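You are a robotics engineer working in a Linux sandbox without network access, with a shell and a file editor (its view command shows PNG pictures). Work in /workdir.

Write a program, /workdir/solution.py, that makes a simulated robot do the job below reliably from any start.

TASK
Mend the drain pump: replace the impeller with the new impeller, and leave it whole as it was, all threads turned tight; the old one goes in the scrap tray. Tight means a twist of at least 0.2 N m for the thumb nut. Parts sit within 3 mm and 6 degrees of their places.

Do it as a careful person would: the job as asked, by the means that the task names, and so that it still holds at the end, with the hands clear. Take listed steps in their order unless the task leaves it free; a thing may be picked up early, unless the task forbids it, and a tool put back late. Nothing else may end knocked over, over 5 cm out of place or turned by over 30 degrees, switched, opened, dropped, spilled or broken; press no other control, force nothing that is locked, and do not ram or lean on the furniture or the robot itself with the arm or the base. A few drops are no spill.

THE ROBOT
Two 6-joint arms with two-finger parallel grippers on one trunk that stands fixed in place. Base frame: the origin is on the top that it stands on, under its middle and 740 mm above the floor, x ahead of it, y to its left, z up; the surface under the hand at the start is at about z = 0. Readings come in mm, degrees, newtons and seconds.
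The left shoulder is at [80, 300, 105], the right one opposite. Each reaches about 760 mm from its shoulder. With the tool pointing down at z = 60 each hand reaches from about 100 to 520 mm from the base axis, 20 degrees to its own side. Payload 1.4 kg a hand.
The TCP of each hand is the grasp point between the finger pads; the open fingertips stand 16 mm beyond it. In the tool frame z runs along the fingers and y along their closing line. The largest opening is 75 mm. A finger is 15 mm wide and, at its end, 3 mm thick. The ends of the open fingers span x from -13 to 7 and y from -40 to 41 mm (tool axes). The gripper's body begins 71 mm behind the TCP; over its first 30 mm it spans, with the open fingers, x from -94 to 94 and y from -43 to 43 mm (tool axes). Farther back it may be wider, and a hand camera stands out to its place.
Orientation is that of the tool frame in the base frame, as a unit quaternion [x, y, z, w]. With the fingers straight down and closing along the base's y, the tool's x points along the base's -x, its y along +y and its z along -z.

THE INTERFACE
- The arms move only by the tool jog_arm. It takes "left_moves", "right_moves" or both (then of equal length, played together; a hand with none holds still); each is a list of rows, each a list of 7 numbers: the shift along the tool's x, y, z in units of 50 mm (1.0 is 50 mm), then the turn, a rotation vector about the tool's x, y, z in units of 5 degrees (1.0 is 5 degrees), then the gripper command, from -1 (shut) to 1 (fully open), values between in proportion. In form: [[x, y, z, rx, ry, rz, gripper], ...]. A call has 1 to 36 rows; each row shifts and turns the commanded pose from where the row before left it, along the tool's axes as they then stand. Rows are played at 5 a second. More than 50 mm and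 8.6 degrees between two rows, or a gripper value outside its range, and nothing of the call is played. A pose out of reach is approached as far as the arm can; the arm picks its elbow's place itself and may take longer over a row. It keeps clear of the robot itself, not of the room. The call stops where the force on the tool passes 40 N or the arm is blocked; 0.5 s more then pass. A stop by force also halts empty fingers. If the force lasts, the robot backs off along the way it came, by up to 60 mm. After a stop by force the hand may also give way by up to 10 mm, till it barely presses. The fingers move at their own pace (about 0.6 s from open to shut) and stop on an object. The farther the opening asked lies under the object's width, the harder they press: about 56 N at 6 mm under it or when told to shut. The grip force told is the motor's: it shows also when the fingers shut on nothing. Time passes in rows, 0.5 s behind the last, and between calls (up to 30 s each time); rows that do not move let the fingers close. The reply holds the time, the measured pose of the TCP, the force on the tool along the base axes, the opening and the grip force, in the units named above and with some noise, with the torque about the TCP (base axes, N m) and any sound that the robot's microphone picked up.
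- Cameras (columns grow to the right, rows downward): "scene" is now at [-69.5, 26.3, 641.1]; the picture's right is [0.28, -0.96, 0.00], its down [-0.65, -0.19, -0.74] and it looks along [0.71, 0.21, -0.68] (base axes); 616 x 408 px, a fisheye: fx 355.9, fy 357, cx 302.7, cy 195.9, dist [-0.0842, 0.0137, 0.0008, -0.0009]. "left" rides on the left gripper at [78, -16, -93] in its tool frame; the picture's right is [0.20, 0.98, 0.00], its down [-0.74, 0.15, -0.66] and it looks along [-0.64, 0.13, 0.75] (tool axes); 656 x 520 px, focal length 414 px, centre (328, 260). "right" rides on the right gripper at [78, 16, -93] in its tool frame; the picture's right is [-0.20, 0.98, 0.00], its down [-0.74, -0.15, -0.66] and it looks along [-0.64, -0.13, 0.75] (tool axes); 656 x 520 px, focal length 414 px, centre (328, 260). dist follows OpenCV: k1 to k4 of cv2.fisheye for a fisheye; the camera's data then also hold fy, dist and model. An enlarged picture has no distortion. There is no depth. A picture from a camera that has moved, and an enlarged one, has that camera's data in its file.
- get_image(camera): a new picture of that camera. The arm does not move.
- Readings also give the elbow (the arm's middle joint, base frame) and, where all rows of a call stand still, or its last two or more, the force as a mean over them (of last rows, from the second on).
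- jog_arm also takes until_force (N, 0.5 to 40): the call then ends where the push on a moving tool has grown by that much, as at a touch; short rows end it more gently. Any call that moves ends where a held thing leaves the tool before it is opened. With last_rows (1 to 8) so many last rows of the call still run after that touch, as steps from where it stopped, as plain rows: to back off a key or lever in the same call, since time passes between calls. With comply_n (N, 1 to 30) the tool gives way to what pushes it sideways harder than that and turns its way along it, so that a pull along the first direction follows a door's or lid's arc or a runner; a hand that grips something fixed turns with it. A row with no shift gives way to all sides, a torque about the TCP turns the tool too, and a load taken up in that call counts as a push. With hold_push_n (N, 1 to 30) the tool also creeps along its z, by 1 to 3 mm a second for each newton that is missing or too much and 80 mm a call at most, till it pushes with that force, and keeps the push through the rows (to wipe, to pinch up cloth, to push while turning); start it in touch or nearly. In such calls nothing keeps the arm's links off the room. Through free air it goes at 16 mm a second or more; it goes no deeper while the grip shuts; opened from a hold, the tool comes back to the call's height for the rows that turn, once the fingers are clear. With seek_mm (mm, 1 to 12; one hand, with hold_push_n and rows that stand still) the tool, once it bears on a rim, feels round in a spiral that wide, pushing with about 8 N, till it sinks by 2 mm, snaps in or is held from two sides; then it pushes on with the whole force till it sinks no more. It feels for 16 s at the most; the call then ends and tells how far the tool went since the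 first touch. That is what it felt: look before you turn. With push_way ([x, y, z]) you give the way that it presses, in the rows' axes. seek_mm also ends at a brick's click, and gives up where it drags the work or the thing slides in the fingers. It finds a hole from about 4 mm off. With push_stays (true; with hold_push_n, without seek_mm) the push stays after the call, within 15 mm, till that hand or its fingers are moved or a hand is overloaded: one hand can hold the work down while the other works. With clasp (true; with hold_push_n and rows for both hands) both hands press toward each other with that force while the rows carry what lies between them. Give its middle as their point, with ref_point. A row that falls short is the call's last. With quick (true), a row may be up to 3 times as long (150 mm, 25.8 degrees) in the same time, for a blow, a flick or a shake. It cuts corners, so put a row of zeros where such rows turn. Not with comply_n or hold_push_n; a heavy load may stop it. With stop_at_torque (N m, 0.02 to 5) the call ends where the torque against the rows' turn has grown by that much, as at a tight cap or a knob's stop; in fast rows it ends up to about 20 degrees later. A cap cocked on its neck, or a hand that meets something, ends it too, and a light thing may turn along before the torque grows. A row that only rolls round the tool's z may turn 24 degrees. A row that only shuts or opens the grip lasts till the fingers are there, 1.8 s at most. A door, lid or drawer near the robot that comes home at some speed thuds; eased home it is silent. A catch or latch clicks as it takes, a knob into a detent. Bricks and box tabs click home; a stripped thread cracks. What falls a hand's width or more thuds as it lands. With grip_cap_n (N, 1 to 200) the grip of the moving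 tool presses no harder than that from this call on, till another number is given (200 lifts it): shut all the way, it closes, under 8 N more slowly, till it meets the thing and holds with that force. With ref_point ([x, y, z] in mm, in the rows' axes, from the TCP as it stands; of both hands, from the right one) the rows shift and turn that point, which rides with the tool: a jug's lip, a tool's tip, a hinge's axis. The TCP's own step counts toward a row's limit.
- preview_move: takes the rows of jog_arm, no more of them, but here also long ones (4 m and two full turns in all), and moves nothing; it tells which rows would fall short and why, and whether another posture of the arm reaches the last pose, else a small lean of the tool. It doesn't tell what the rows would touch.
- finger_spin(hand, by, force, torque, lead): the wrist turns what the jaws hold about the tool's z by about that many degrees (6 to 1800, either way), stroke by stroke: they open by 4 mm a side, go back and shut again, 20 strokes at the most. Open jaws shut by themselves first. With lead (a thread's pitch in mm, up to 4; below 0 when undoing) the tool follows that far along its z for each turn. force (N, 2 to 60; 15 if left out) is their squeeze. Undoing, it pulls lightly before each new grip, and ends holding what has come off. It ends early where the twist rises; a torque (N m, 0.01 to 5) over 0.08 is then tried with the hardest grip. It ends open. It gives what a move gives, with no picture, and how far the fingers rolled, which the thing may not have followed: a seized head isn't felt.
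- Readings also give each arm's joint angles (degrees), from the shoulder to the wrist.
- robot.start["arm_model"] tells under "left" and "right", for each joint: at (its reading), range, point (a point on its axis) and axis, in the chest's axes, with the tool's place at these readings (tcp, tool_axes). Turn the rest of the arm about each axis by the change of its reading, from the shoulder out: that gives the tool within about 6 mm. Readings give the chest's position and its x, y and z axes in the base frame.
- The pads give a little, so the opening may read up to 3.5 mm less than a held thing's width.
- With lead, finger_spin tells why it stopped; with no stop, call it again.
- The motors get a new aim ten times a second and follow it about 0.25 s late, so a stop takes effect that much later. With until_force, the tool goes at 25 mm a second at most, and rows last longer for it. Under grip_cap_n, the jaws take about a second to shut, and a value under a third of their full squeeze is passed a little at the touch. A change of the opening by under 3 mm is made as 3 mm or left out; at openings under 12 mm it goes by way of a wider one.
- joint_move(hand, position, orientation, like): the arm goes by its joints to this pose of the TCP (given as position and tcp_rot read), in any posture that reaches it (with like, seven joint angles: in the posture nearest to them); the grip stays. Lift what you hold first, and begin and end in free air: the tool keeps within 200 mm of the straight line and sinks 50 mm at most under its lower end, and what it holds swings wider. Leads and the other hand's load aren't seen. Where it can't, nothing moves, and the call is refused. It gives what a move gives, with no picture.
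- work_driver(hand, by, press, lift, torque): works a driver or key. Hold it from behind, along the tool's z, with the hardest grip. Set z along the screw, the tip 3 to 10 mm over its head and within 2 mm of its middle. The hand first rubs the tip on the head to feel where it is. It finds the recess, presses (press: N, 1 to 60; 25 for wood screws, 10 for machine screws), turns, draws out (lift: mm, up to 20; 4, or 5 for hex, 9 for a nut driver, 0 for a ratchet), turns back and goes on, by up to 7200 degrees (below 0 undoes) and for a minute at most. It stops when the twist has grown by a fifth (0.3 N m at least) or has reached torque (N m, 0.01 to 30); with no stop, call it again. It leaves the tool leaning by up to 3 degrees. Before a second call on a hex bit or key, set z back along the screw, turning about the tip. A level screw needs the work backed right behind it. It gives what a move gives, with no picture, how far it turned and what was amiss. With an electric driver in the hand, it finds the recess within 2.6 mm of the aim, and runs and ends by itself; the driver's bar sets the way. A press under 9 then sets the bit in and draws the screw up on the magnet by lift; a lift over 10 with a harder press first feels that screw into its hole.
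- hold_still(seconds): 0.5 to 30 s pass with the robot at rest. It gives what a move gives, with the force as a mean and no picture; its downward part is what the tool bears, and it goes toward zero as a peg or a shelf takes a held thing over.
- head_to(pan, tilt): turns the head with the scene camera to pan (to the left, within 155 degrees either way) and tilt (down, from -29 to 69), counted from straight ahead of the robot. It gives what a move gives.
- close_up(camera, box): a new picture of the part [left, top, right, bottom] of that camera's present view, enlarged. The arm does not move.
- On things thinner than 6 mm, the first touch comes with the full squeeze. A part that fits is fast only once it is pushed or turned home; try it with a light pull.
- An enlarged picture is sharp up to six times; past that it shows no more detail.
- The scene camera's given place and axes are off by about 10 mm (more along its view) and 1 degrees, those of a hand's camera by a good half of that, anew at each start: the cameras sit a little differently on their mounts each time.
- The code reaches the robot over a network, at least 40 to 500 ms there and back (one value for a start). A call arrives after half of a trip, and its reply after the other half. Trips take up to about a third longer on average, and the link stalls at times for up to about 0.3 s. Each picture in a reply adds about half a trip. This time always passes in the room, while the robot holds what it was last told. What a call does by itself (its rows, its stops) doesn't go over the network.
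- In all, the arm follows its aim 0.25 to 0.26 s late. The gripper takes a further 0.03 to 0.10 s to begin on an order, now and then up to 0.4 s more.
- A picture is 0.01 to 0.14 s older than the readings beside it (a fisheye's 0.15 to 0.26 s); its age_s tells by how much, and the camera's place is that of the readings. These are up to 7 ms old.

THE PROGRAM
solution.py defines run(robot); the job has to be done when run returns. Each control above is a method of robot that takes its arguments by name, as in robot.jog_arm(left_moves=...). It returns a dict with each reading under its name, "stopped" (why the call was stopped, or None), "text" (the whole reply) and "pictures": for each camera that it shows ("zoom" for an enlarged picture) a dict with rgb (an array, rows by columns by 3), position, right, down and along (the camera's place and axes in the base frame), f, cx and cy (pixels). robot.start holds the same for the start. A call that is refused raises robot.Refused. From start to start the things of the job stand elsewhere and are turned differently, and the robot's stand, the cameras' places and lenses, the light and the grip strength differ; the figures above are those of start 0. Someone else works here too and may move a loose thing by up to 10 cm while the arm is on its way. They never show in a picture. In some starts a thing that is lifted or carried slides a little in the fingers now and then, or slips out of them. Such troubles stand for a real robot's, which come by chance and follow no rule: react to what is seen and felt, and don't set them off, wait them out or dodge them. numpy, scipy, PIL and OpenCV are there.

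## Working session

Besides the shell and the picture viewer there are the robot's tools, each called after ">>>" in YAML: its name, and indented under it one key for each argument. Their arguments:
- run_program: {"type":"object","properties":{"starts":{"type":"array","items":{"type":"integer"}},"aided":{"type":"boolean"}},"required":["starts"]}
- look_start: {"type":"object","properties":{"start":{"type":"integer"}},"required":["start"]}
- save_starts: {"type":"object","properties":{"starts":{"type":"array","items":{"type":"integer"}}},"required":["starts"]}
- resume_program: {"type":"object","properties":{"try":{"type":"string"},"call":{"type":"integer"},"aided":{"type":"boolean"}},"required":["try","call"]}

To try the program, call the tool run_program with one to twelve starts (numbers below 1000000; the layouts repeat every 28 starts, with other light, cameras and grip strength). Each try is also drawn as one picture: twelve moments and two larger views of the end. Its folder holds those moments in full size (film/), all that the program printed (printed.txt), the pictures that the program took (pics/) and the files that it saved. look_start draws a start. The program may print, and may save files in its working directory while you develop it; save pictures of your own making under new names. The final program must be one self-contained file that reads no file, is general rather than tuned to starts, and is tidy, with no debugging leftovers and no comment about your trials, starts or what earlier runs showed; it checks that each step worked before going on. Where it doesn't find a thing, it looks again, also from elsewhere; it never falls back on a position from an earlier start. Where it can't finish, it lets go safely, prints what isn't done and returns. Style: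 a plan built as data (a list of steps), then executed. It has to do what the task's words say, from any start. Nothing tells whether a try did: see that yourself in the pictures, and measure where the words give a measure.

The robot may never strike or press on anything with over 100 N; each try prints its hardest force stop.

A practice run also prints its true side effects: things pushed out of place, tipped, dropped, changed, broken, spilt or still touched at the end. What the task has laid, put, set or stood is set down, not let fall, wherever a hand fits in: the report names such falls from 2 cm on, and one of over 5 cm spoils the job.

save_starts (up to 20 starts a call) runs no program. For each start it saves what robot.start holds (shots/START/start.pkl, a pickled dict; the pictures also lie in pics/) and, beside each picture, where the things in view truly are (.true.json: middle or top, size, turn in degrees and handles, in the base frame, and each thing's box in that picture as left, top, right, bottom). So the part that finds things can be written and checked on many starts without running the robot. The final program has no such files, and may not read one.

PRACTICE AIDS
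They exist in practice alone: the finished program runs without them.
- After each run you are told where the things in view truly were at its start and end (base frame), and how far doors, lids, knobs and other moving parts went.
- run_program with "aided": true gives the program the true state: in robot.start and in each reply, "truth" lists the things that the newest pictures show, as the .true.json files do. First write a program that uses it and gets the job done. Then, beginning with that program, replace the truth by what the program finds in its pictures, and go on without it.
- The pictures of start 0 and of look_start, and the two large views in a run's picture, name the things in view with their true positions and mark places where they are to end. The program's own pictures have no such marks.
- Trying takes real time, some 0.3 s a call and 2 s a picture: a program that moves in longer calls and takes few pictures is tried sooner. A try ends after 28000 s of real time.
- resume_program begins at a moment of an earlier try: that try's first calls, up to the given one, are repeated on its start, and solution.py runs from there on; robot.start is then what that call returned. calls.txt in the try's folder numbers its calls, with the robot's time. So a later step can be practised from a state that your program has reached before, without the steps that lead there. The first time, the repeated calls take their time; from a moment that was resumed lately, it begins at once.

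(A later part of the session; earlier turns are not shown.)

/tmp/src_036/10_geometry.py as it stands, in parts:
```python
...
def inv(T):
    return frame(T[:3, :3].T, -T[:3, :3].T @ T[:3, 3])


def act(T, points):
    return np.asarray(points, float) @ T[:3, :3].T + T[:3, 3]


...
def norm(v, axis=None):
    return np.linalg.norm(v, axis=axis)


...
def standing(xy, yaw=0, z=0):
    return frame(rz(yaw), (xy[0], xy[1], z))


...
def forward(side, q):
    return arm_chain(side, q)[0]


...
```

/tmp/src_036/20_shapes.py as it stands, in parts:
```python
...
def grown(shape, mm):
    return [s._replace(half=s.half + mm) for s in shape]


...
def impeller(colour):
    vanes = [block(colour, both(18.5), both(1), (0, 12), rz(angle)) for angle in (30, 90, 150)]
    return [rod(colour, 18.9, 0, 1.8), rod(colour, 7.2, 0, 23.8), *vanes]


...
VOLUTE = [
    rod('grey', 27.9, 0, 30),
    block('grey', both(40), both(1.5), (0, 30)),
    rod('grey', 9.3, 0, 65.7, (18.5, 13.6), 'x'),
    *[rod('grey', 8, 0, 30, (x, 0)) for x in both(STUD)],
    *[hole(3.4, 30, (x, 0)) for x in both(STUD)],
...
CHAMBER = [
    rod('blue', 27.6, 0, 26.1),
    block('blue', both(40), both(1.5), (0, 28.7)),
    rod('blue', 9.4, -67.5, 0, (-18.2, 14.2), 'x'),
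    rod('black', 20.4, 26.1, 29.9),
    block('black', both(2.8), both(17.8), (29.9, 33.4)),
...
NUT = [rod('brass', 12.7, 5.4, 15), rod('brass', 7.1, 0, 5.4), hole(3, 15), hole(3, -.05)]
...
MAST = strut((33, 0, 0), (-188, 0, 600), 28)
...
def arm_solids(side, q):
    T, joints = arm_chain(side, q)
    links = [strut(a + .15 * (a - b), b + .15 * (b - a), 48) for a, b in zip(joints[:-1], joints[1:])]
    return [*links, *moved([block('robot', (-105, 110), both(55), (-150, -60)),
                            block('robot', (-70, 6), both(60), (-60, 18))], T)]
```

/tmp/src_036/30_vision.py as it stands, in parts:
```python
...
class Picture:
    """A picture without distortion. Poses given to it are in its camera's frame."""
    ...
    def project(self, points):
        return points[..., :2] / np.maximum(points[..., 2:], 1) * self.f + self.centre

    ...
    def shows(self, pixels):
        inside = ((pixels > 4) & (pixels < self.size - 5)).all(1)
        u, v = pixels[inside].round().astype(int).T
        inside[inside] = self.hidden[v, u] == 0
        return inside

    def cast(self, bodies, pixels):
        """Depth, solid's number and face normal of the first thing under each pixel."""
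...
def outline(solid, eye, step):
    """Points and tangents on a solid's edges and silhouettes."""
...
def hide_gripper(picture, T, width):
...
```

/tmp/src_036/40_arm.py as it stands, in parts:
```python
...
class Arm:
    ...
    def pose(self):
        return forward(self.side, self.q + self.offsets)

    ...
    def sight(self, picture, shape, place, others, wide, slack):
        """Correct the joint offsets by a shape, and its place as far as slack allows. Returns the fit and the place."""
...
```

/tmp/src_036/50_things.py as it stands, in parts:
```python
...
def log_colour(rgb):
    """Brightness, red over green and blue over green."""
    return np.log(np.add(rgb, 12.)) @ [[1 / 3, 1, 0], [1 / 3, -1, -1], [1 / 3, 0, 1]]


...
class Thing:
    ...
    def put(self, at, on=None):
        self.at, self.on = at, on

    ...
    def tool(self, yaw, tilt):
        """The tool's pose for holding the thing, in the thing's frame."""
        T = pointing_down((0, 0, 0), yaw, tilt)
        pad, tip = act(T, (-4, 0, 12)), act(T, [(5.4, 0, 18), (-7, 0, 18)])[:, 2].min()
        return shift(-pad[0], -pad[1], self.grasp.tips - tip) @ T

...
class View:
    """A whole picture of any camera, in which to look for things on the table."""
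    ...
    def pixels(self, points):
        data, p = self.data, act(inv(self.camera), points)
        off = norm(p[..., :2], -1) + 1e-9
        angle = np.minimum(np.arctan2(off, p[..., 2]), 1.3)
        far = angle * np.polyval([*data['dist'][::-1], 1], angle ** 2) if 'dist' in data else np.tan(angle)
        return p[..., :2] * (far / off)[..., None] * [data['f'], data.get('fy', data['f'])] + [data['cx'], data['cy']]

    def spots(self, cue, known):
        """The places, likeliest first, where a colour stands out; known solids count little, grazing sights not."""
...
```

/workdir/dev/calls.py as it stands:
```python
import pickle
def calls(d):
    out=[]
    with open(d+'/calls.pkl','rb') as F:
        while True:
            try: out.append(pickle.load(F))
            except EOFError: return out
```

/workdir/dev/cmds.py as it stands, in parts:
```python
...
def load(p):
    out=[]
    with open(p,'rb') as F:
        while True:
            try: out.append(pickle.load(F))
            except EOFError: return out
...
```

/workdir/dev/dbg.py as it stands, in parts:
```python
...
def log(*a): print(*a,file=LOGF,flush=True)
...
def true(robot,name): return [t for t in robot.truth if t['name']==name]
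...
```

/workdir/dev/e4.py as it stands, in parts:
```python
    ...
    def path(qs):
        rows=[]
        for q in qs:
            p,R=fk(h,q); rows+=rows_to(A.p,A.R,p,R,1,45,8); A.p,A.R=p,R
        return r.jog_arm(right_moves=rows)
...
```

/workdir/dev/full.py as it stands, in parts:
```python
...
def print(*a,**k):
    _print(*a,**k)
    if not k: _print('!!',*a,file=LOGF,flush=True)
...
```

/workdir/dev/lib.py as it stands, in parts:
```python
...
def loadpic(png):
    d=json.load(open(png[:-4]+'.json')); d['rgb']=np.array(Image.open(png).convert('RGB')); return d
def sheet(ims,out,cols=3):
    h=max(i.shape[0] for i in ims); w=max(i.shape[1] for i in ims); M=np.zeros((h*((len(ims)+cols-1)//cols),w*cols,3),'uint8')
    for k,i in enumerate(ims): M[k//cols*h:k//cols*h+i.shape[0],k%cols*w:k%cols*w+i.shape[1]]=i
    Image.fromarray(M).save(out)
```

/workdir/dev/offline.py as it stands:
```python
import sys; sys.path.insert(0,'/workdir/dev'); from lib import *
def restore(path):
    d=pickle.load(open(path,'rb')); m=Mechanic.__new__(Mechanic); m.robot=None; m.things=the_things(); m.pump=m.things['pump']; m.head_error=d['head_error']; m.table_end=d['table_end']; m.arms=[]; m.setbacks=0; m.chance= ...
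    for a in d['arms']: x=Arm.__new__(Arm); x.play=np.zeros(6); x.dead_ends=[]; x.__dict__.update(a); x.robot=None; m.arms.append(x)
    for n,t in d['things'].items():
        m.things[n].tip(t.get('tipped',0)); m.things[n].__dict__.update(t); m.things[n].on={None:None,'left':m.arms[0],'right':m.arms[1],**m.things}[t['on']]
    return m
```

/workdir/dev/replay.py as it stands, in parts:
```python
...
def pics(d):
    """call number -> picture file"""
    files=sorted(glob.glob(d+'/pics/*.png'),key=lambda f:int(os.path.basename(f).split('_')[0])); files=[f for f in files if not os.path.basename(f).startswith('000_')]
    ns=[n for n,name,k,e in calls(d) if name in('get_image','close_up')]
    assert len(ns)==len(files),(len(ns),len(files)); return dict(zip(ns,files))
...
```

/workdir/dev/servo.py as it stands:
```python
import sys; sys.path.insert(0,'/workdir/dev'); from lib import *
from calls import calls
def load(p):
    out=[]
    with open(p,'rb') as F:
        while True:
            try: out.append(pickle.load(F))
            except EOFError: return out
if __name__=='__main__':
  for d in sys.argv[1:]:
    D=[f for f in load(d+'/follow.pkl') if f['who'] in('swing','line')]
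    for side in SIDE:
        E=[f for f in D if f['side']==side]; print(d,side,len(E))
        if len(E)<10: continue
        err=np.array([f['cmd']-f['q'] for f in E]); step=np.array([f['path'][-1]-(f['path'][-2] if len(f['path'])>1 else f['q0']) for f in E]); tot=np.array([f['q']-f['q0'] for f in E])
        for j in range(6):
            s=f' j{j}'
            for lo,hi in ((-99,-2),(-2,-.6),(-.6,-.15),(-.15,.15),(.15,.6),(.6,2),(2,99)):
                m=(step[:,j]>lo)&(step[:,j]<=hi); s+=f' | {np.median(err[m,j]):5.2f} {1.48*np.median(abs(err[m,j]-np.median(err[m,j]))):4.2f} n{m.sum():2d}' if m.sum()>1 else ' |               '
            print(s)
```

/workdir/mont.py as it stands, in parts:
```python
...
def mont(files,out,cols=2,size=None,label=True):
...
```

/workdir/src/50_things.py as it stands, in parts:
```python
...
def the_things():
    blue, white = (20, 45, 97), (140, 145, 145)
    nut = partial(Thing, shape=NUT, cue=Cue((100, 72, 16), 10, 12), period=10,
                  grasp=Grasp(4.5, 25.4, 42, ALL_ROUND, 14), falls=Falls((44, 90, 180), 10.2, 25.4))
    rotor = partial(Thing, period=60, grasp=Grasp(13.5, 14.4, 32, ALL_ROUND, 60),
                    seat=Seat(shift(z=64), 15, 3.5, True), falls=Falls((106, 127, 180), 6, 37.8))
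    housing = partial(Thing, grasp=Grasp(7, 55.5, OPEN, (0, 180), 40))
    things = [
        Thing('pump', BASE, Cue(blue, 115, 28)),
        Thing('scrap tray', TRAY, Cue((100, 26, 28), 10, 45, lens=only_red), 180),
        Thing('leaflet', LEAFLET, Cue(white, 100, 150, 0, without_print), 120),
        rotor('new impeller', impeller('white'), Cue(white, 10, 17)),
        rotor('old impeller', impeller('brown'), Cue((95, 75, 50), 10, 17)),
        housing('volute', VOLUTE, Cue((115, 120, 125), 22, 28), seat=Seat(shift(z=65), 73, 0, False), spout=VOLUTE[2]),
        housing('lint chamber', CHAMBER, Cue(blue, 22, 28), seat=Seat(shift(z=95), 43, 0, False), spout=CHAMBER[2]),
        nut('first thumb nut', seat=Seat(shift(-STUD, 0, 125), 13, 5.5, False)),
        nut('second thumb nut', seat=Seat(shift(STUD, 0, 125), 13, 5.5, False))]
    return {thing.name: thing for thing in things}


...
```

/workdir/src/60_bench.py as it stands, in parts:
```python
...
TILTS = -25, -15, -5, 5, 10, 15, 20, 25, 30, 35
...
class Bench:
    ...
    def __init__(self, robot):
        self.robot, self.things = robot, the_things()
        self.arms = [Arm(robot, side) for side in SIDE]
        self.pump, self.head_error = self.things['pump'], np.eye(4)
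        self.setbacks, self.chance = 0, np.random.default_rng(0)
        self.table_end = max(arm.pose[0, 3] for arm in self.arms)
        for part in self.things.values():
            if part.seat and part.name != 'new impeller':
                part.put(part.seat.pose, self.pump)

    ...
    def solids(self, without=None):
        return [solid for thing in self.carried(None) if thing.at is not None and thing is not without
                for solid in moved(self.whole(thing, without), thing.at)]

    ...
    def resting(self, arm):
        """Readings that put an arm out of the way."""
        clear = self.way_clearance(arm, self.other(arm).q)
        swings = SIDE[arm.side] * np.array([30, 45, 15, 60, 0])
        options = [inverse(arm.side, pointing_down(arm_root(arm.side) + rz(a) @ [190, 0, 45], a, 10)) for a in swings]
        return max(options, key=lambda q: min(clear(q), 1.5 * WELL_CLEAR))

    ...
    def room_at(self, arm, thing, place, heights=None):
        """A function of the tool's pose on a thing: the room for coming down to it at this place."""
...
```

```bash
cd /workdir && cat dev/offline.py dev/lib.py; cat > dev/t_map.py <<'E'
import sys; sys.path.insert(0,'/workdir/dev')
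from offline import *
m=restore('/workdir/runs/037_start88/step11.pkl')
for n,t in m.things.items():
    if n not in('pump','new impeller') and not t.on: t.put(None)
m.pump.put(standing((400,200),-90))
for a in m.arms: a.offsets*=0
t=m.things[sys.argv[1]]
rest={a.side:m.resting(a) for a in m.arms}; m.resting=lambda a: rest[a.side]
ys=range(-80,-481,-20)
print('    ',*[f'{-y:4d}' for y in ys])
for x in range(200,-101,-20):
    row=[]
    for y in ys:
        t.put(standing((x,y))); best=(-99,'')
        for arm in m.arms[::-1]:
            here=m.room_at(arm,t,t.pose)
            for tilt in TILTS[::2]:
                for yaw in range(0,360,20):
                    best=max(best,(here(t.tool(yaw,tilt)),arm.side[0]))
                    if best[0]>20: break
                if best[0]>20: break
            if best[0]>20: break
        row.append('   .' if best[0]>20 else f'{max(best[0],-99):3.0f}{best[1]}')
    print(f'{x:4d}',*row,flush=True)
E
timeout 550 python dev/t_map.py 'new impeller'; python - <<'E'
import json,glob
for s in range(18):
    seen={}
    for f in glob.glob(f'/workdir/shots/{s}/pics/*.true.json'):
        d=json.load(open(f)); 
        for t in (d if isinstance(d,list) else d.get('things',[])):
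            if t['name'] in('new impeller','scrap tray'): seen[t['name']]=t.get('centre')
    print(s,seen)
E
```

```text
import sys; sys.path.insert(0,'/workdir/dev'); from lib import *
def restore(path):
    d=pickle.load(open(path,'rb')); m=Mechanic.__new__(Mechanic); m.robot=None; m.things=the_things(); m.pump=m.things['pump']; m.head_error=d['head_error']; m.table_end=d['table_end']; m.arms=[]; m.setbacks=0; m.chance=np.random.default_rng(0); m.head_error=m.head_error if m.head_error.ndim==2 else shift(*m.head_error)
    for a in d['arms']: x=Arm.__new__(Arm); x.play=np.zeros(6); x.dead_ends=[]; x.__dict__.update(a); x.robot=None; m.arms.append(x)
    for n,t in d['things'].items():
        m.things[n].tip(t.get('tipped',0)); m.things[n].__dict__.update(t); m.things[n].on={None:None,'left':m.arms[0],'right':m.arms[1],**m.things}[t['on']]
    return m
import glob,sys
_src=''.join(open(f).read() for f in sorted(glob.glob('/workdir/src/*.py')))
exec(compile(_src,'src','exec'))
import pickle,time,os,json
from PIL import Image
np.set_printoptions(precision=2,suppress=True,linewidth=200)
def overlay(pic,edges_at,T,scale=1):
    im=cv2.resize((255*(pic.rgb/255.)**.8).astype('uint8'),None,fx=scale,fy=scale,interpolation=cv2.INTER_CUBIC)
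    e=edges_at(T)
    if len(e.points):
        g,w=pic.match(e,2); ok=(norm(g-e.pixels,1)<1)&(w>0)
        for p,o in zip(e.pixels,ok): cv2.circle(im,tuple(int(x) for x in ((p+.5)*scale-.5)*16),12,(0,255,0) if o else (255,0,255),-1,cv2.LINE_AA,4)
    return im
def view(path):
    d=pickle.load(open(path,'rb')); p=Picture(d['data']); p.camera=d['camera']; p.hidden=d['hidden']; p.d=d; return p
def loadpic(png):
    d=json.load(open(png[:-4]+'.json')); d['rgb']=np.array(Image.open(png).convert('RGB')); return d
def sheet(ims,out,cols=3):
    h=max(i.shape[0] for i in ims); w=max(i.shape[1] for i in ims); M=np.zeros((h*((len(ims)+cols-1)//cols),w*cols,3),'uint8')
    for k,i in enumerate(ims): M[k//cols*h:k//cols*h+i.shape[0],k%cols*w:k%cols*w+i.shape[1]]=i
    Image.fromarray(M).save(out)
       80  100  120  140  160  180  200  220  240  260  280  300  320  340  360  380  400  420  440  460  480
 200    .    .    .    .    .    .    .    .    .    .    .    .    .    .    .    .    .    .    .    .    .
 180    .    .    .    .    .    .    .    .    .    .    .    .    .    .    .    .    .    .    .    .    .
 160    .    .    .    .    .    .    .    .    .    .  17r  16r  18r  20r  20r    .    .    .    .    .    .
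 140    .    .    .    .    .    .    .  18r  16r   6r  -1r  -2r  -1r   6r  11r  13r  17r    .    .    .    .
 120    .    .    .    .    .  15r   6r   3r   2r  -0l  -2r  -0r  -2r  -1r  -1r  -2r   2r   8r    .    .    .
 100    .    .    .    .  20l   3l  -1l  -0r  -0r  -1r  -1r  -0r  -1r  -1r  -0r  -0r -11r   5r  16r    .    .
  80    .    .    .    .  15l  -3l  -1r  -0r  -1r  -1r  -3r  -6r  -3r  -1r  -1r  -0r  -1r   1r  16r    .    .
  60    .    .    .    .  16r   1r  -6r  -2r  -1r  -1r  -6r -16r  -6r  -1r  -1r  -2r  -6r   1r  16r    .    .
  40  18l    .    .    .  16r   1r  -1r  -0r  -1r  -1r  -3r  -6r  -3r  -1r  -1r  -0r  -1r  -3r  14r    .    .
  20   8r    .    .    .  16r   3l  -1l  -0r  -0r  -3r  -1r  -0r  -1r  -1r  -0r  -0r  -4r   1r  16r    .    .
   0   6r    .    .    .  15r   8r   2r  -2r  -1r  -0l  -2r  -3r  -2r  -1r  -4r   1r   6r  15r  17r    .    .
 -20  10r    .    .    .    .    .  17r  10r  11r   6r  -0r  -2r  -1r   5r  -2r   6r    .    .    .    .    .
 -40  15r    .    .    .    .    .    .    .  20r  20r  18r  16r  17r  15r  15r    .    .    .    .    .    .
 -60    .    .    .    .    .    .    .    .    .    .    .    .    .    .    .    .    .    .    .    .    .
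 -80    .    .    .    .    .    .    .    .    .    .    .    .    .    .    .    .    .    .    .    .    .
-100    .    .    .    .    .    .    .    .    .    .    .    .    .    .    .    .    .    .    .    .    .
0 {'new impeller': [130.0, -131.0, 12.0], 'scrap tray': [269.0, -249.0, 11.0]}
1 {'new impeller': [84.0, 70.0, 12.0], 'scrap tray': [252.0, -119.0, 11.0]}
2 {'scrap tray': [141.0, -164.0, 11.0]}
3 {'new impeller': [46.0, -100.0, 12.0], 'scrap tray': [152.0, -140.0, 11.0]}
4 {'new impeller': [96.0, -176.0, 12.0], 'scrap tray': [277.0, -218.0, 11.0]}
5 {'new impeller': [148.0, -9.0, 12.0], 'scrap tray': [230.0, -130.0, 11.0]}
6 {'new impeller': [270.0, 284.0, 12.0], 'scrap tray': [183.0, -157.0, 11.0]}
7 {'new impeller': [63.0, -88.0, 12.0], 'scrap tray': [233.0, -228.0, 11.0]}
8 {'new impeller': [82.0, -53.0, 12.0], 'scrap tray': [251.0, -133.0, 11.0]}
9 {'new impeller': [-12.0, -121.0, 12.0], 'scrap tray': [253.0, 97.0, 11.0]}
10 {'new impeller': [264.0, -5.0, 12.0], 'scrap tray': [128.0, 61.0, 11.0]}
11 {'new impeller': [251.0, -79.0, 12.0], 'scrap tray': [248.0, -233.0, 11.0]}
12 {'new impeller': [119.0, 102.0, 12.0], 'scrap tray': [178.0, -109.0, 11.0]}
13 {'new impeller': [186.0, -187.0, 12.0], 'scrap tray': [287.0, -192.0, 11.0]}
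14 {'new impeller': [282.0, -125.0, 12.0], 'scrap tray': [171.0, -111.0, 11.0]}
15 {'new impeller': [158.0, -270.0, 12.0], 'scrap tray': [294.0, -227.0, 11.0]}
16 {'new impeller': [250.0, -290.0, 12.0], 'scrap tray': [185.0, -436.0, 11.0]}
17 {'new impeller': [61.0, -107.0, 12.0], 'scrap tray': [171.0, -169.0, 11.0]}
```

```bash
cd /workdir && ls runs/037_start88/pics | sed -n '1,400p' | tr '\n' ' ' | cut -c1-100; echo; grep -nE "^#3(1[7-9]|2[0-9]) |fit 3(1[89]|2[0-9])" runs/037_start88/log.txt | cut -c1-150 | awk '!/examine/ || (++k%6==0)' | head -40; ls runs/037_start88/pics | grep -E "^3(1[7-9]|2[0-9])"
```

```text
000_left.json 000_left.png 000_right.json 000_right.png 000_scene.json 000_scene.png 002_scene.json 

644:#317 get_image {'camera': 'left'}
657:#318 get_image {'camera': 'left'}
659:#319 close_up {'camera': 'left', 'box': [238, 105, 458, 325]}
665:   fit 319.1 examine score 0.22 n 91 moved [3.   5.38 9.83 0.01 0.   0.65] sd [19.72  1.07  3.85  1.5   1.49  8.11] 2.7s
668:#320 close_up {'camera': 'left', 'box': [103, 84, 321, 303]}
672:   fit 320.1 examine score 0.32 n 170 moved [-8.57  5.98 -7.19  0.06  0.46  7.41] sd [0.5  8.15 2.18 1.5  0.73 1.15] 2.4s
677:#321 close_up {'camera': 'left', 'box': [79, 0, 385, 306]}
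679:   fit 321.1 examine score 0.16 n 317 moved [ -1.58 -13.92   8.55   0.19  -0.05   1.09] sd [0.41 2.09 1.24 1.13 0.94 1.17] 3.2s
685:   fit 321.1 examine score 0.17 n 274 moved [   3.22   -5.94   -5.55    0.12    0.04 -179.93] sd [1.2  5.3  3.47 0.72 0.81 1.49] 5.6s
686:#322 close_up {'camera': 'left', 'box': [310, 112, 528, 331]}
692:   fit 322.1 examine score 0.25 n 204 moved [ 0.5  -0.37 10.32  0.01 -0.43  0.48] sd [ 0.62 20.18  3.71  1.43  0.96  2.8 ] 1.1s
696:#323 t589.5 jog_ar l n7 [99.5, 24.1, 173.8] F [0.0, -1.3, 0.2] [-0.12, 0.09, 0.03] w 74.6 0.0 
697:#324 get_image {'camera': 'left'}
699:#325 close_up {'camera': 'left', 'box': [166, 212, 274, 319]}
703:   fit 325.1 examine score 0.19 n 140 moved [-3.78 -3.52 10.87 -0.    0.08 -0.17] sd [7.77 5.16 2.69 1.31 1.37 2.19] 4.4s
708:#326 close_up {'camera': 'left', 'box': [97, 194, 206, 303]}
710:   fit 326.1 examine score 0.20 n 293 moved [ -1.52 -10.26   3.94   0.43  -0.97  -0.15] sd [0.24 5.05 1.78 0.95 0.53 1.58] 3.6s
716:   fit 326.1 examine score 0.27 n 262 moved [12.8   2.72 -5.2   0.27  0.53 -0.16] sd [4.86 1.04 1.75 0.57 0.58 1.31] 3.7s
717:#327 close_up {'camera': 'left', 'box': [237, 225, 345, 332]}
723:   fit 327.1 examine score 0.20 n 110 moved [-1.22 -0.45  0.71 -0.   -0.03 -0.09] sd [22.66  0.77  7.96  1.5   1.5   7.82] 4.7s
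726:#328 close_up {'camera': 'left', 'box': [547, 216, 656, 325]}
730:   fit 328.1 examine score 0.35 n 51 moved [-2.92 -1.01  0.89 -0.   -0.06  0.61] sd [16.68  5.28  6.02  1.43  1.44  3.31] 6.5s
736:#329 t655.7 jog_ar l n23 [224.7, 393.4, 150.1] F [3.1, -0.2, 2.7] [-0.01, 0.02, -0.04] w 74.6 0.0 
317_right.json
317_right.png
319_right.json
319_right.png
322_right.json
322_right.png
325_right.json
325_right.png
327_right.json
327_right.png
```

```bash
cd /workdir && ls runs/037_start88/pics | grep png | awk -F_ '$1>=270 && $1<=325' | tr '\n' ' '; ls runs/037_start88/ | grep -E "fit03(17|19|2[0-8])" | tr '\n' ' '; cat mont.py; cat dev/replay.py
```

```text
283_left.png 286_right.png 290_right.png 292_right.png 294_right.png 298_right.png 301_right.png 317_right.png 319_right.png 322_right.png 325_right.png fit0317_1.jpg fit0317_2.jpg fit0319_1.jpg fit0320_1.jpg fit0321_1.jpg fit0322_1.jpg fit0325_1.jpg fit0326_1.jpg fit0327_1.jpg fit0328_1.jpg import sys
from PIL import Image, ImageDraw
def mont(files,out,cols=2,size=None,label=True):
    ims=[Image.open(f).convert('RGB') for f in files]
    if size: ims=[i.resize((size,int(i.height*size/i.width)),Image.LANCZOS) for i in ims]
    w=max(i.width for i in ims);h=max(i.height for i in ims)
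    rows=(len(ims)+cols-1)//cols
    M=Image.new('RGB',(w*cols,h*rows))
    for k,i in enumerate(ims):
        if label: ImageDraw.Draw(i).text((3,3),'/'.join(files[k].split('/')[-3:]),fill=(255,255,0))
        M.paste(i,((k%cols)*w,(k//cols)*h))
    M.save(out)
if __name__=='__main__':
    mont(sys.argv[4:],sys.argv[1],int(sys.argv[2]),int(sys.argv[3]) or None)
import sys; sys.path.insert(0,'/workdir/dev'); from lib import *
from servo import load
from calls import calls
import glob
def pics(d):
    """call number -> picture file"""
    files=sorted(glob.glob(d+'/pics/*.png'),key=lambda f:int(os.path.basename(f).split('_')[0])); files=[f for f in files if not os.path.basename(f).startswith('000_')]
    ns=[n for n,name,k,e in calls(d) if name in('get_image','close_up')]
    assert len(ns)==len(files),(len(ns),len(files)); return dict(zip(ns,files))
def picture(f,s):
    p=Picture(loadpic(f)); p.camera=forward(s['side'],s['q']+s['offsets'])@s['eye']; hide_gripper(p,inv(s['eye']),s['width']); return p
```

```bash
cd /workdir && python - <<'E'
import sys; sys.path.insert(0,'dev')
from replay import *
P=pics('runs/037_start88')
fs=[P[n] for n in (317,318,324,319,320,325,326,327,328)]
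print(fs)
from mont import mont
mont(fs,'/tmp/a.png',3,480)
E
```

```text
['runs/037_start88/pics/359_left.png', 'runs/037_start88/pics/360_left.png', 'runs/037_start88/pics/368_left.png', 'runs/037_start88/pics/361_zoom.png', 'runs/037_start88/pics/362_zoom.png', 'runs/037_start88/pics/369_zoom.png', 'runs/037_start88/pics/370_zoom.png', 'runs/037_start88/pics/372_zoom.png', 'runs/037_start88/pics/373_zoom.png']
```

View /tmp/a.png

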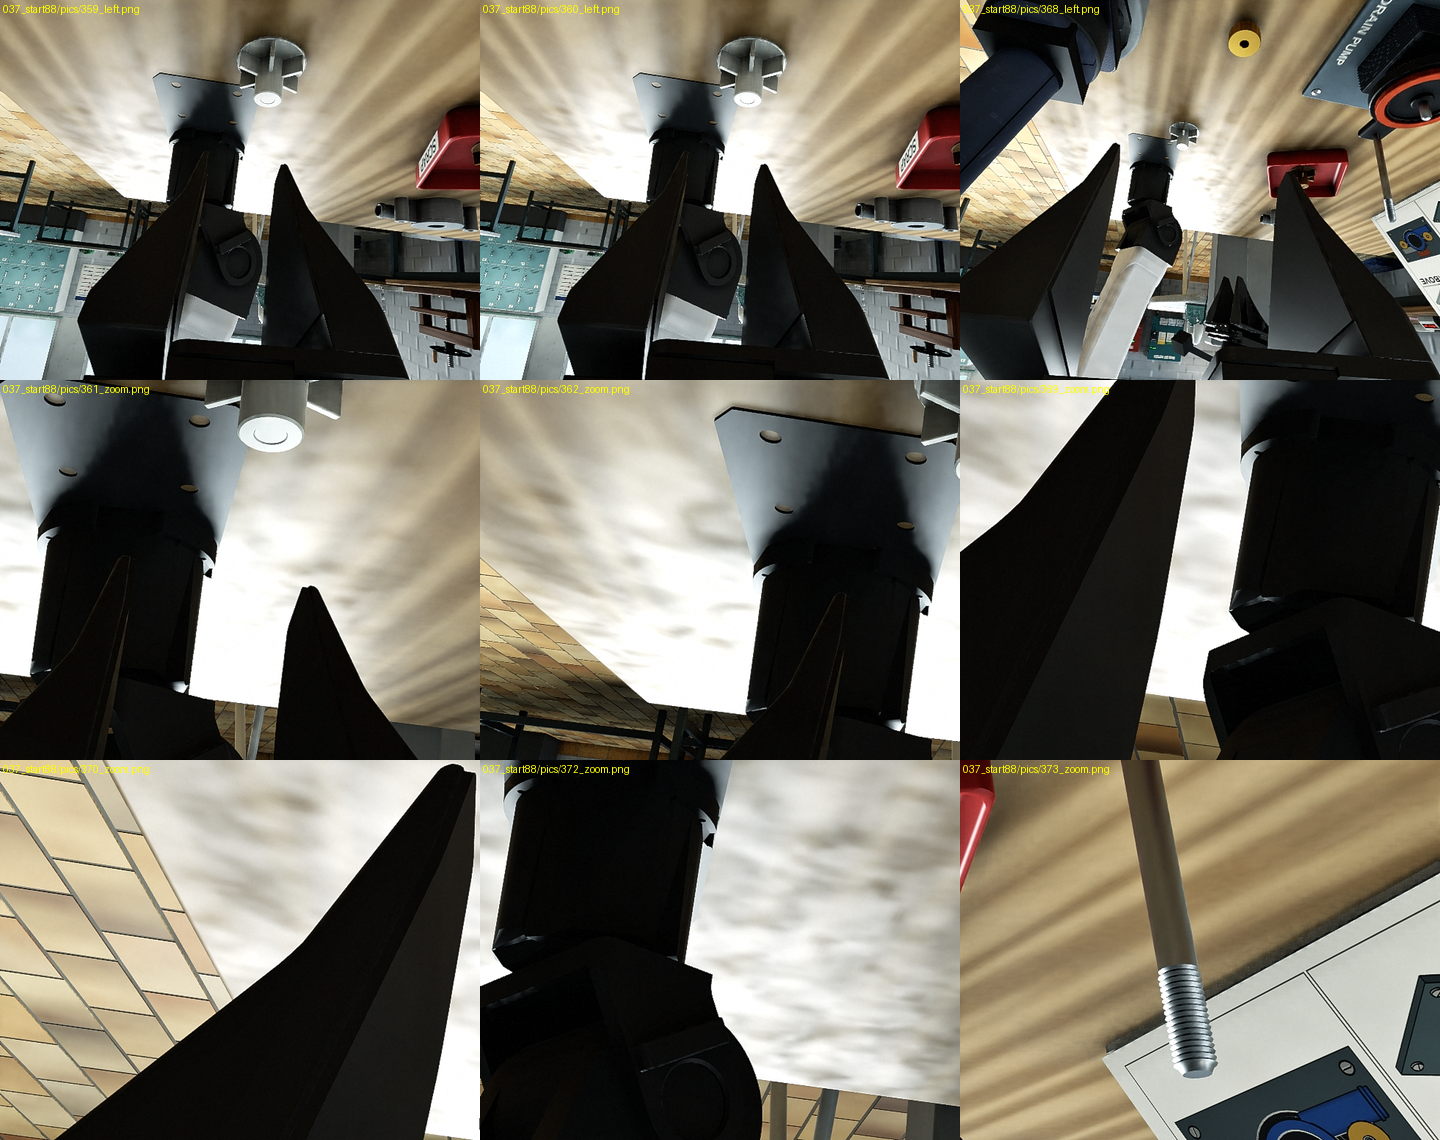

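```bash
cd /workdir && cat dev/t_spots.py dev/searchset.py; awk '/STEP 11/{p=1} /STEP 12/{p=0} p' runs/037_start39/log.txt | grep -E "search_view|head_to|^!!" | cut -c1-100
```

```text
import sys,re; sys.path.insert(0,'/workdir/dev'); from lib import *
class Fake:
    def __init__(s,V): s.V=V
    def get_image(s,camera): return {'pictures':{'scene':s.V['scene']}}
    def close_up(s,camera,box): return {'pictures':{'zoom':s.zoom}}
TH=the_things(); NAMES={'pump':'pump volute','scrap tray':'scrap tray','leaflet':'pump leaflet','new impeller':'new impeller'}
WHOLE=BASE+moved(VOLUTE,shift(z=65))+moved(CHAMBER,shift(z=95))+moved(NUT,shift(STUD,0,125))+moved(NUT,shift(-STUD,0,125))
def truth(V):
    t={t['name']:t for t in V['truth']}; o={}
    for n,m in NAMES.items():
        if m in t: o[n]=standing(t[m]['centre'],t[m]['yaw'])@{'pump':shift(-6),'leaflet':shift(y=-96.5)}.get(n,np.eye(4))
    return o
if __name__=='__main__':
  for s in eval(sys.argv[1]):
    V=pickle.load(open(f'dev/survey/{s}.pkl','rb'))['views'][0]; r=Fake(V); v=View(r,'scene'); tr=truth(V)
    known=[MAST]+grown(sum((arm_solids(k,q) for k,q in V['q'].items()),[]),-14); line=f'{s:2d}'
    for n in NAMES:
        if n not in tr: continue
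        th=TH[n]; sp=v.spots(th.cue,known); shape=WHOLE if n=='pump' else th.shape
        c=act(tr[n],(0,52,0) if n=='leaflet' else (0,0,0))
        d=[norm((p-c)[:2]) for p in sp]; k=next((i for i,x in enumerate(d) if x<40+th.cue.radius),None)
        line+=f' | {n[:5]} {k}/{len(sp)}'
        if k is not None:
            line+=f' d{d[k]:.0f}'
            if len(sys.argv)>2:
                r.zoom=V['zooms'][NAMES[n]]; t0=time.time(); sc,P=v.examine(r.zoom,th,shape,sp[k],known); e=P[:2,3]-tr[n][:2,3]
                line+=f' s{sc:.2f} e{e[0]:.0f},{e[1]:.0f},{wrap(heading(P)-heading(tr[n]),th.period if n!='leaflet' else 360):.0f} {time.time()-t0:.0f}s'
        known=known+moved(shape,tr[n])
    print(line,flush=True)
# collects the search views of a run: picture, camera pose, close-ups
import sys; sys.path.insert(0,'/workdir/dev')
from replay import *
import re
def views(d):
    P=pics(d); C=list(calls(d)); out=[]
    for i,(n,name,k,e) in enumerate(C):
        if name=='get_image' and i+1<len(C) and C[i+1][1]=='close_up':
            z=[]; j=i+1
            while j<len(C) and C[j][1]=='close_up': z.append(C[j][0]); j+=1
            out.append((n,k['camera'],z,e.get('truth')))
    return P,out
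if __name__=='__main__':
    ims=[]
    for s in (0,1,3,4,8,11):
        d=f'/workdir/runs/034_start{s}'; P,V=views(d)
        for n,cam,z,tr in V:
            if n<100: continue
            print(s,n,cam,len(z),[(t['name'][:7],t['centre'],t['tilt']) for t in tr or [] if ('nut' in t['name'] or 'new' in t['name']) and t['centre'][2]<60])
!! fit new impeller: the new impeller is not where it was
  > search_view new impeller left  
  < search_view 0.6
  > search_view new impeller right  
  < search_view 0.6
  > search_view new impeller left  
  < search_view 0.7834604997963313
```

```bash
cd /workdir && cat > dev/mkhand.py <<'E'
# hand pictures in which a loose thing stands on the table, with the solids known at the time
import sys; sys.path.insert(0,'/workdir/dev')
from replay import *
from offline import restore
import re
out=[]
for d in sorted(glob.glob('/workdir/runs/037_start*')):
    P=pics(d); C={n:(name,k,e) for n,name,k,e in calls(d)}
    st={int(a):int(b) for a,b in re.findall(r'==== STEP (\d+) .* at call (\d+)',open(d+'/log.txt').read())}
    F=open(d+'/sight.pkl','rb'); S=[]
    while True:
        try: S.append(pickle.load(F))
        except EOFError: break
    last={}
    for s in S:
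        n=s['n']
        if n not in P or C[n][0]!='get_image': continue
        cam=forward(s['side'],s['q']+s['offsets'])@s['eye']
        step=max(k for k,v in st.items() if v<=n and k<99)
        for t in C[n][2].get('truth') or []:
            if t['name'] not in('new impeller','thumb nut','pump volute','lint chamber') or t['centre'][2]>20 or t['tilt']>5: continue
            c=np.array(t['centre']); p=act(inv(cam),c); px=p[:2]/p[2]*414+[328,260]
            if p[2]<60 or (px<25).any() or (px>[631,495]).any() or cam[2,3]-10<.4*norm(c-cam[:3,3]) or norm(c-cam[:3,3])>420: continue
            key=t['name']
            if key in last and norm(last[key]-cam[:3,3])<40: continue
            last[key]=cam[:3,3]
            out.append(dict(d=d,n=n,file=P[n],cam=cam,side=s['side'],name=key,centre=c,step=step,eye=s['eye'],width=s['width'],q=s['q']+s['offsets'],truth=C[n][2]['truth']))
pickle.dump(out,open('/workdir/dev/handset.pkl','wb'))
from collections import Counter; print(Counter(o['name'] for o in out))
E
python dev/mkhand.py
cat > dev/t_hand.py <<'E'
import sys; sys.path.insert(0,'/workdir/dev')
from offline import *
from collections import Counter
if len(sys.argv)>2: exec(open(sys.argv[2]).read())
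NAME={'new impeller':'new impeller','thumb nut':'first thumb nut','pump volute':'volute','lint chamber':'lint chamber'}
SH={'new impeller':impeller('white'),'thumb nut':NUT,'pump volute':VOLUTE,'lint chamber':CHAMBER}
class Fake:
    def get_image(s,camera): return {'pictures':{camera:s.data}}
R={}; bad=[]
for o in pickle.load(open('/workdir/dev/handset.pkl','rb')):
    if sys.argv[1] not in o['name']: continue
    m=restore(f"{o['d']}/step{o['step']}.pkl"); th=m.things[NAME[o['name']]]; r=Fake(); r.data=loadpic(o['file'])
    p=Picture(r.data); p.camera=o['cam']; hide_gripper(p,inv(o['eye']),o['width'])
    px=p.project(act(inv(o['cam']),o['centre'][None]))
    if not p.shows(px+[[0,0],[12,0],[-12,0],[0,12],[0,-12]]).all(): continue
    v=View(r,o['side'],o['cam']); v.hidden=p.hidden
    for t in m.things.values():
        if t.at is not None and norm((t.pose[:3,3]-o['centre'])[:2])<25 and t.pose[2,3]<20: t.put(None)
        elif t.on in m.arms: t.put(None)
    other=[a for a in m.arms if a.side!=o['side']][0]
    known=m.solids(th)+[MAST]+grown(arm_solids(other.side,m.resting(other)),-14)
    if (p.cast([(known,inv(o['cam']))],px)[0]<act(inv(o['cam']),o['centre'])[2]).any(): continue
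    sp=v.spots(th.cue,known); k=next((i for i,x in enumerate(sp) if norm((x-o['centre'])[:2])<18+th.cue.radius),99)
    R.setdefault(o['name'],[]).append(k)
    if k>3: bad.append((o['file'],px[0].round(),k))
for n,ks in R.items(): print(n,len(ks),sorted(Counter(ks).items()))
pickle.dump(bad,open('/tmp/bad.pkl','wb'))
E
time python dev/t_hand.py '' 
```

```text
Counter({'thumb nut': 246, 'new impeller': 121, 'lint chamber': 68, 'pump volute': 57})
new impeller 94 [(0, 61), (1, 11), (2, 6), (3, 2), (4, 3), (6, 1), (8, 1), (9, 1), (99, 8)]
thumb nut 222 [(0, 202), (1, 16), (99, 4)]
lint chamber 50 [(0, 49), (99, 1)]
pump volute 49 [(0, 34), (1, 6), (2, 4), (3, 3), (4, 1), (6, 1)]
real	0m39.237s
user	0m37.787s
sys	0m0.696s
```

```bash
cd /workdir && python dev/t_hand.py 'impeller' && python - <<'E'
import sys; sys.path.insert(0,'dev')
from lib import *
ims=[]
for f,px,k in pickle.load(open('/tmp/bad.pkl','rb')):
    im=loadpic(f)['rgb'].copy(); cv2.circle(im,tuple(int(x) for x in px),60,(255,0,255),2); cv2.putText(im,f'{f[14:28]} {k}',(5,20),0,.8,(255,255,0),2); ims.append(cv2.resize(im,None,fx=.55,fy=.55,interpolation=cv2.INTER_AREA))
sheet(ims,'/tmp/a.png',4)
E
```

```text
new impeller 94 [(0, 61), (1, 11), (2, 6), (3, 2), (4, 3), (6, 1), (8, 1), (9, 1), (99, 8)]
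```

View /tmp/a.png

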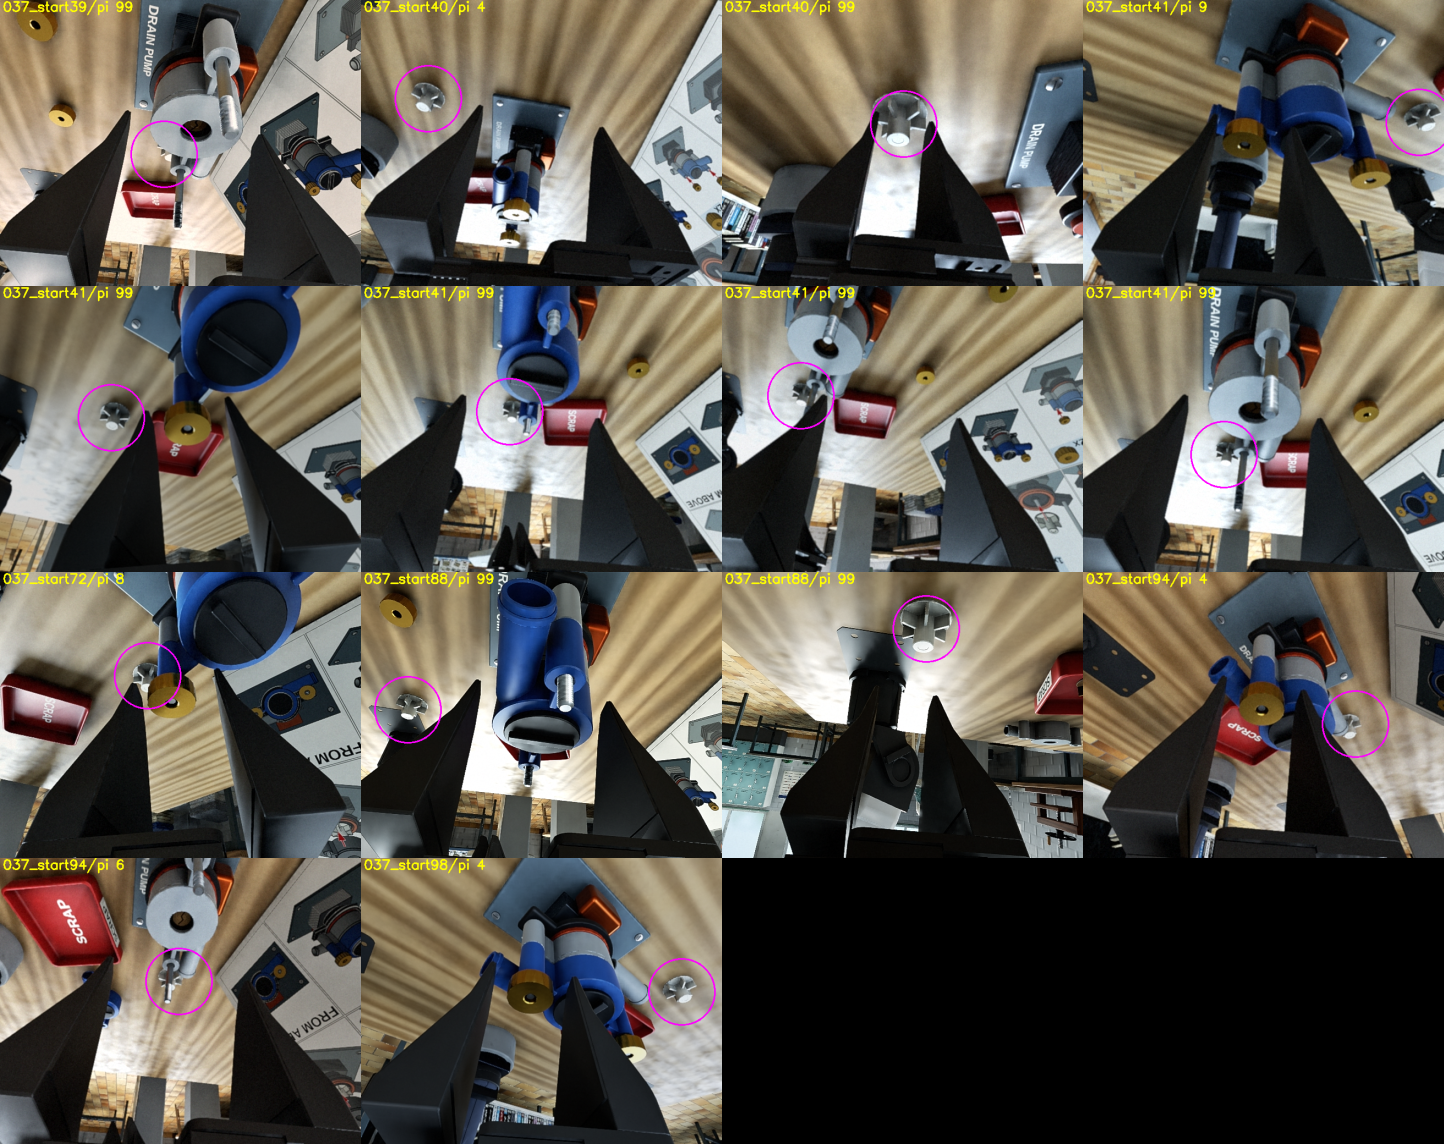

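```bash
cd /workdir && cat > /tmp/v1.py <<'E'
import os
K=float(os.environ.get('K',.1)); SG=float(os.environ.get('SG',2)); FL=float(os.environ.get('FL',0))
def spots(self, cue, known):
        covered = np.zeros(self.size[::-1], np.uint8)
        for solid in known:
            hull = cv2.convexHull(self.pixels(outline(solid, self.camera[:3, 3], 20)[0]).astype(np.int32))
            cv2.fillConvexPoly(covered, hull, 1)
        wanted = log_colour(cue.rgb)
        tolerance = np.array([.7, *[.13 + .3 * norm(wanted[1:])] * 2])
        tones=log_colour(self.data['rgb'])
        like = np.exp(-np.square((tones - wanted) / tolerance).sum(2))
        if cue.radius==17:
            g=tones[...,0]
            busy=cv2.GaussianBlur(abs(cv2.GaussianBlur(g,(0,0),.8)-cv2.GaussianBlur(g,(0,0),2)),(0,0),SG)
            like*=np.clip(busy/K,FL,1)
        like *= 1 - .85 * cv2.dilate(covered, np.ones((13, 13)))
        step = max(cue.radius / 5, 3)
        x, y = np.meshgrid(np.arange(-350, 600, step), np.arange(-600, 600, step))
        points = np.dstack([x, y, np.full_like(x, cue.height)])
        like = cv2.remap(like.astype(np.float32), self.pixels(points).astype(np.float32) - .5, None, cv2.INTER_LINEAR)
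        like *= self.camera[2, 3] - cue.height > .35 * norm(points - self.camera[:3, 3], 2)
        patch, around = (cv2.GaussianBlur(like, (0, 0), size * cue.radius / step, borderType=cv2.BORDER_CONSTANT)
                         for size in (.6, 1.8))
        merit = patch - cue.alone * around
        peaks = (merit == cv2.dilate(merit, np.ones((7, 7)))) & (merit > .015)
        return points[peaks][np.argsort(-merit[peaks])]
View.spots=spots
E
for k in "0.03 2" "0.05 2" "0.08 2" "0.05 4"; do set -- $k; echo $k; K=$1 SG=$2 python dev/t_hand.py impeller /tmp/v1.py; done
sed 's/^if __name__/import os\nif os.environ.get("V"): exec(open(os.environ["V"]).read())\nif __name__/' dev/t_spots.py > /tmp/t_spots.py; python /tmp/t_spots.py 'range(18)' | sed 's/.*| new i/new/' | tr '\n' ';'; echo; V=/tmp/v1.py K=.05 python /tmp/t_spots.py 'range(18)' | sed 's/.*| new i/new/'| tr '\n' ';'
```

```text
0.03 2
new impeller 94 [(0, 80), (1, 8), (2, 2), (5, 2), (6, 1), (99, 1)]
0.05 2
new impeller 94 [(0, 81), (1, 7), (2, 4), (6, 1), (99, 1)]
0.08 2
new impeller 94 [(0, 79), (1, 9), (2, 4), (5, 1), (99, 1)]
0.05 4
new impeller 94 [(0, 79), (1, 9), (2, 2), (3, 2), (7, 1), (99, 1)]
new 0/40 d7;new 0/28 d1; 2 | pump 0/8 d38 | scrap 0/1 d14 | leafl 0/2 d78;new 0/37 d4;new 0/32 d13;new 0/34 d5;new 0/25 d4;new 1/45 d17;new 0/40 d21;new 0/49 d10;new 0/43 d37;new 0/43 d9;new 0/32 d18;new 0/26 d12;new 0/30 d7;new 0/32 d4;new 1/33 d19;new 0/26 d14;
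new 0/47 d7;new 0/40 d1; 2 | pump 0/8 d38 | scrap 0/1 d14 | leafl 0/2 d78;new 0/59 d4;new 0/42 d13;new 0/47 d5;new 0/49 d4;new 0/64 d17;new 0/46 d21;new 0/71 d10;new 0/65 d37;new 0/63 d9;new 0/47 d21;new 0/49 d12;new 0/46 d7;new 0/50 d4;new 0/48 d21;new 0/38 d14;
```

```bash
cd /workdir && sed 's/if cue.radius==17:/if cue.radius<30:/' /tmp/v1.py > /tmp/v2.py; for k in "0.05 2 0" "0.05 2 0.25" "0.04 3 0.15"; do set -- $k; echo $k; K=$1 SG=$2 FL=$3 python dev/t_hand.py '' /tmp/v2.py; done; sed 's/if cue.radius==17:/if True:/' /tmp/v1.py > /tmp/v3.py; python /tmp/t_spots.py 'range(18)' > /tmp/o1;  V=/tmp/v3.py K=.05 FL=.15 python /tmp/t_spots.py 'range(18)' > /tmp/o2; paste -d'\n' /tmp/o1 /tmp/o2
```

```text
0.05 2 0
new impeller 94 [(0, 81), (1, 7), (2, 4), (6, 1), (99, 1)]
thumb nut 222 [(0, 208), (1, 8), (2, 1), (5, 1), (99, 4)]
lint chamber 50 [(0, 47), (1, 1), (99, 2)]
pump volute 49 [(0, 37), (1, 6), (2, 4), (4, 1), (99, 1)]
0.05 2 0.25
new impeller 94 [(0, 79), (1, 8), (2, 3), (3, 1), (4, 2), (99, 1)]
thumb nut 222 [(0, 208), (1, 8), (2, 1), (5, 1), (99, 4)]
lint chamber 50 [(0, 47), (1, 1), (99, 2)]
pump volute 49 [(0, 38), (1, 5), (2, 5), (4, 1)]
0.04 3 0.15
new impeller 94 [(0, 80), (1, 9), (2, 1), (4, 2), (7, 1), (99, 1)]
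thumb nut 222 [(0, 205), (1, 12), (5, 1), (99, 4)]
lint chamber 50 [(0, 47), (1, 1), (99, 2)]
pump volute 49 [(0, 39), (1, 5), (2, 4), (4, 1)]
 0 | pump 0/3 d35 | scrap 0/1 d16 | leafl 0/3 d48 | new i 0/40 d7
 0 | pump 0/3 d35 | scrap 0/1 d18 | leafl 0/3 d48 | new i 0/46 d7
 1 | pump 0/4 d43 | scrap 0/1 d5 | leafl 0/2 d53 | new i 0/28 d1
 1 | pump 0/4 d43 | scrap 0/1 d4 | leafl 0/4 d53 | new i 0/40 d1
 2 | pump 0/8 d38 | scrap 0/1 d14 | leafl 0/2 d78
 2 | pump 0/6 d38 | scrap 0/1 d26 | leafl 0/3 d72
 3 | pump 0/4 d30 | scrap 0/1 d15 | leafl 0/3 d59 | new i 0/37 d4
 3 | pump 0/3 d30 | scrap 0/1 d22 | leafl 0/3 d59 | new i 0/57 d4
 4 | pump 0/3 d28 | scrap 0/1 d18 | leafl 0/3 d73 | new i 0/32 d13
 4 | pump 0/3 d28 | scrap 0/1 d42 | leafl 0/4 d45 | new i 0/41 d13
 5 | pump 0/3 d31 | scrap 0/1 d8 | leafl 0/2 d55 | new i 0/34 d5
 5 | pump 0/3 d31 | scrap 0/1 d4 | leafl 0/2 d55 | new i 0/46 d5
 6 | pump 0/5 d43 | scrap 0/1 d16 | leafl 0/4 d52 | new i 0/25 d4
 6 | pump 0/4 d43 | scrap 0/1 d11 | leafl 0/4 d52 | new i 0/46 d4
 7 | pump 0/7 d16 | scrap 0/1 d36 | leafl 0/2 d64 | new i 1/45 d17
 7 | pump 0/5 d16 | scrap 0/1 d42 | leafl 0/2 d64 | new i 0/64 d17
 8 | pump 0/2 d56 | scrap 0/1 d11 | leafl 0/4 d82 | new i 0/40 d21
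 8 | pump 0/2 d56 | scrap 0/1 d31 | leafl 0/3 d31 | new i 0/46 d21
 9 | pump 0/6 d30 | scrap 0/1 d10 | new i 0/49 d10
 9 | pump 0/5 d30 | scrap 0/2 d27 | new i 0/66 d10
10 | pump 0/5 d51 | scrap 0/1 d16 | leafl 0/3 d118 | new i 0/43 d37
10 | pump 0/3 d54 | scrap 0/1 d24 | leafl 0/3 d96 | new i 0/66 d37
11 | pump 0/5 d25 | scrap 0/1 d33 | leafl 0/2 d92 | new i 0/43 d9
11 | pump 0/4 d25 | scrap 0/1 d28 | leafl 0/2 d65 | new i 0/63 d9
12 | pump 0/7 d44 | scrap 0/1 d27 | leafl 1/2 d67 | new i 0/32 d18
12 | pump 0/7 d41 | scrap 0/1 d33 | leafl 0/2 d25 | new i 0/47 d21
13 | pump 0/7 d40 | scrap 0/1 d35 | leafl 1/3 d77 | new i 0/26 d12
13 | pump 0/6 d40 | scrap 0/1 d35 | leafl 0/2 d77 | new i 0/49 d12
14 | pump 0/4 d35 | scrap 0/1 d15 | leafl 0/2 d57 | new i 0/30 d7
14 | pump 0/4 d30 | scrap 0/1 d24 | leafl 0/3 d57 | new i 0/43 d7
15 | pump 0/6 d30 | scrap 0/1 d15 | leafl 1/3 d21 | new i 0/32 d4
15 | pump 0/4 d30 | scrap 0/1 d15 | leafl 0/3 d40 | new i 0/50 d4
16 | pump 0/5 d22 | scrap 0/1 d44 | leafl 0/2 d77 | new i 1/33 d19
16 | pump 0/3 d22 | scrap 0/1 d44 | leafl 0/3 d95 | new i 0/47 d21
17 | pump 0/3 d28 | scrap 0/1 d1 | leafl 0/2 d48 | new i 0/26 d14
17 | pump 0/3 d28 | scrap 0/1 d1 | leafl 0/2 d48 | new i 0/38 d14
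```

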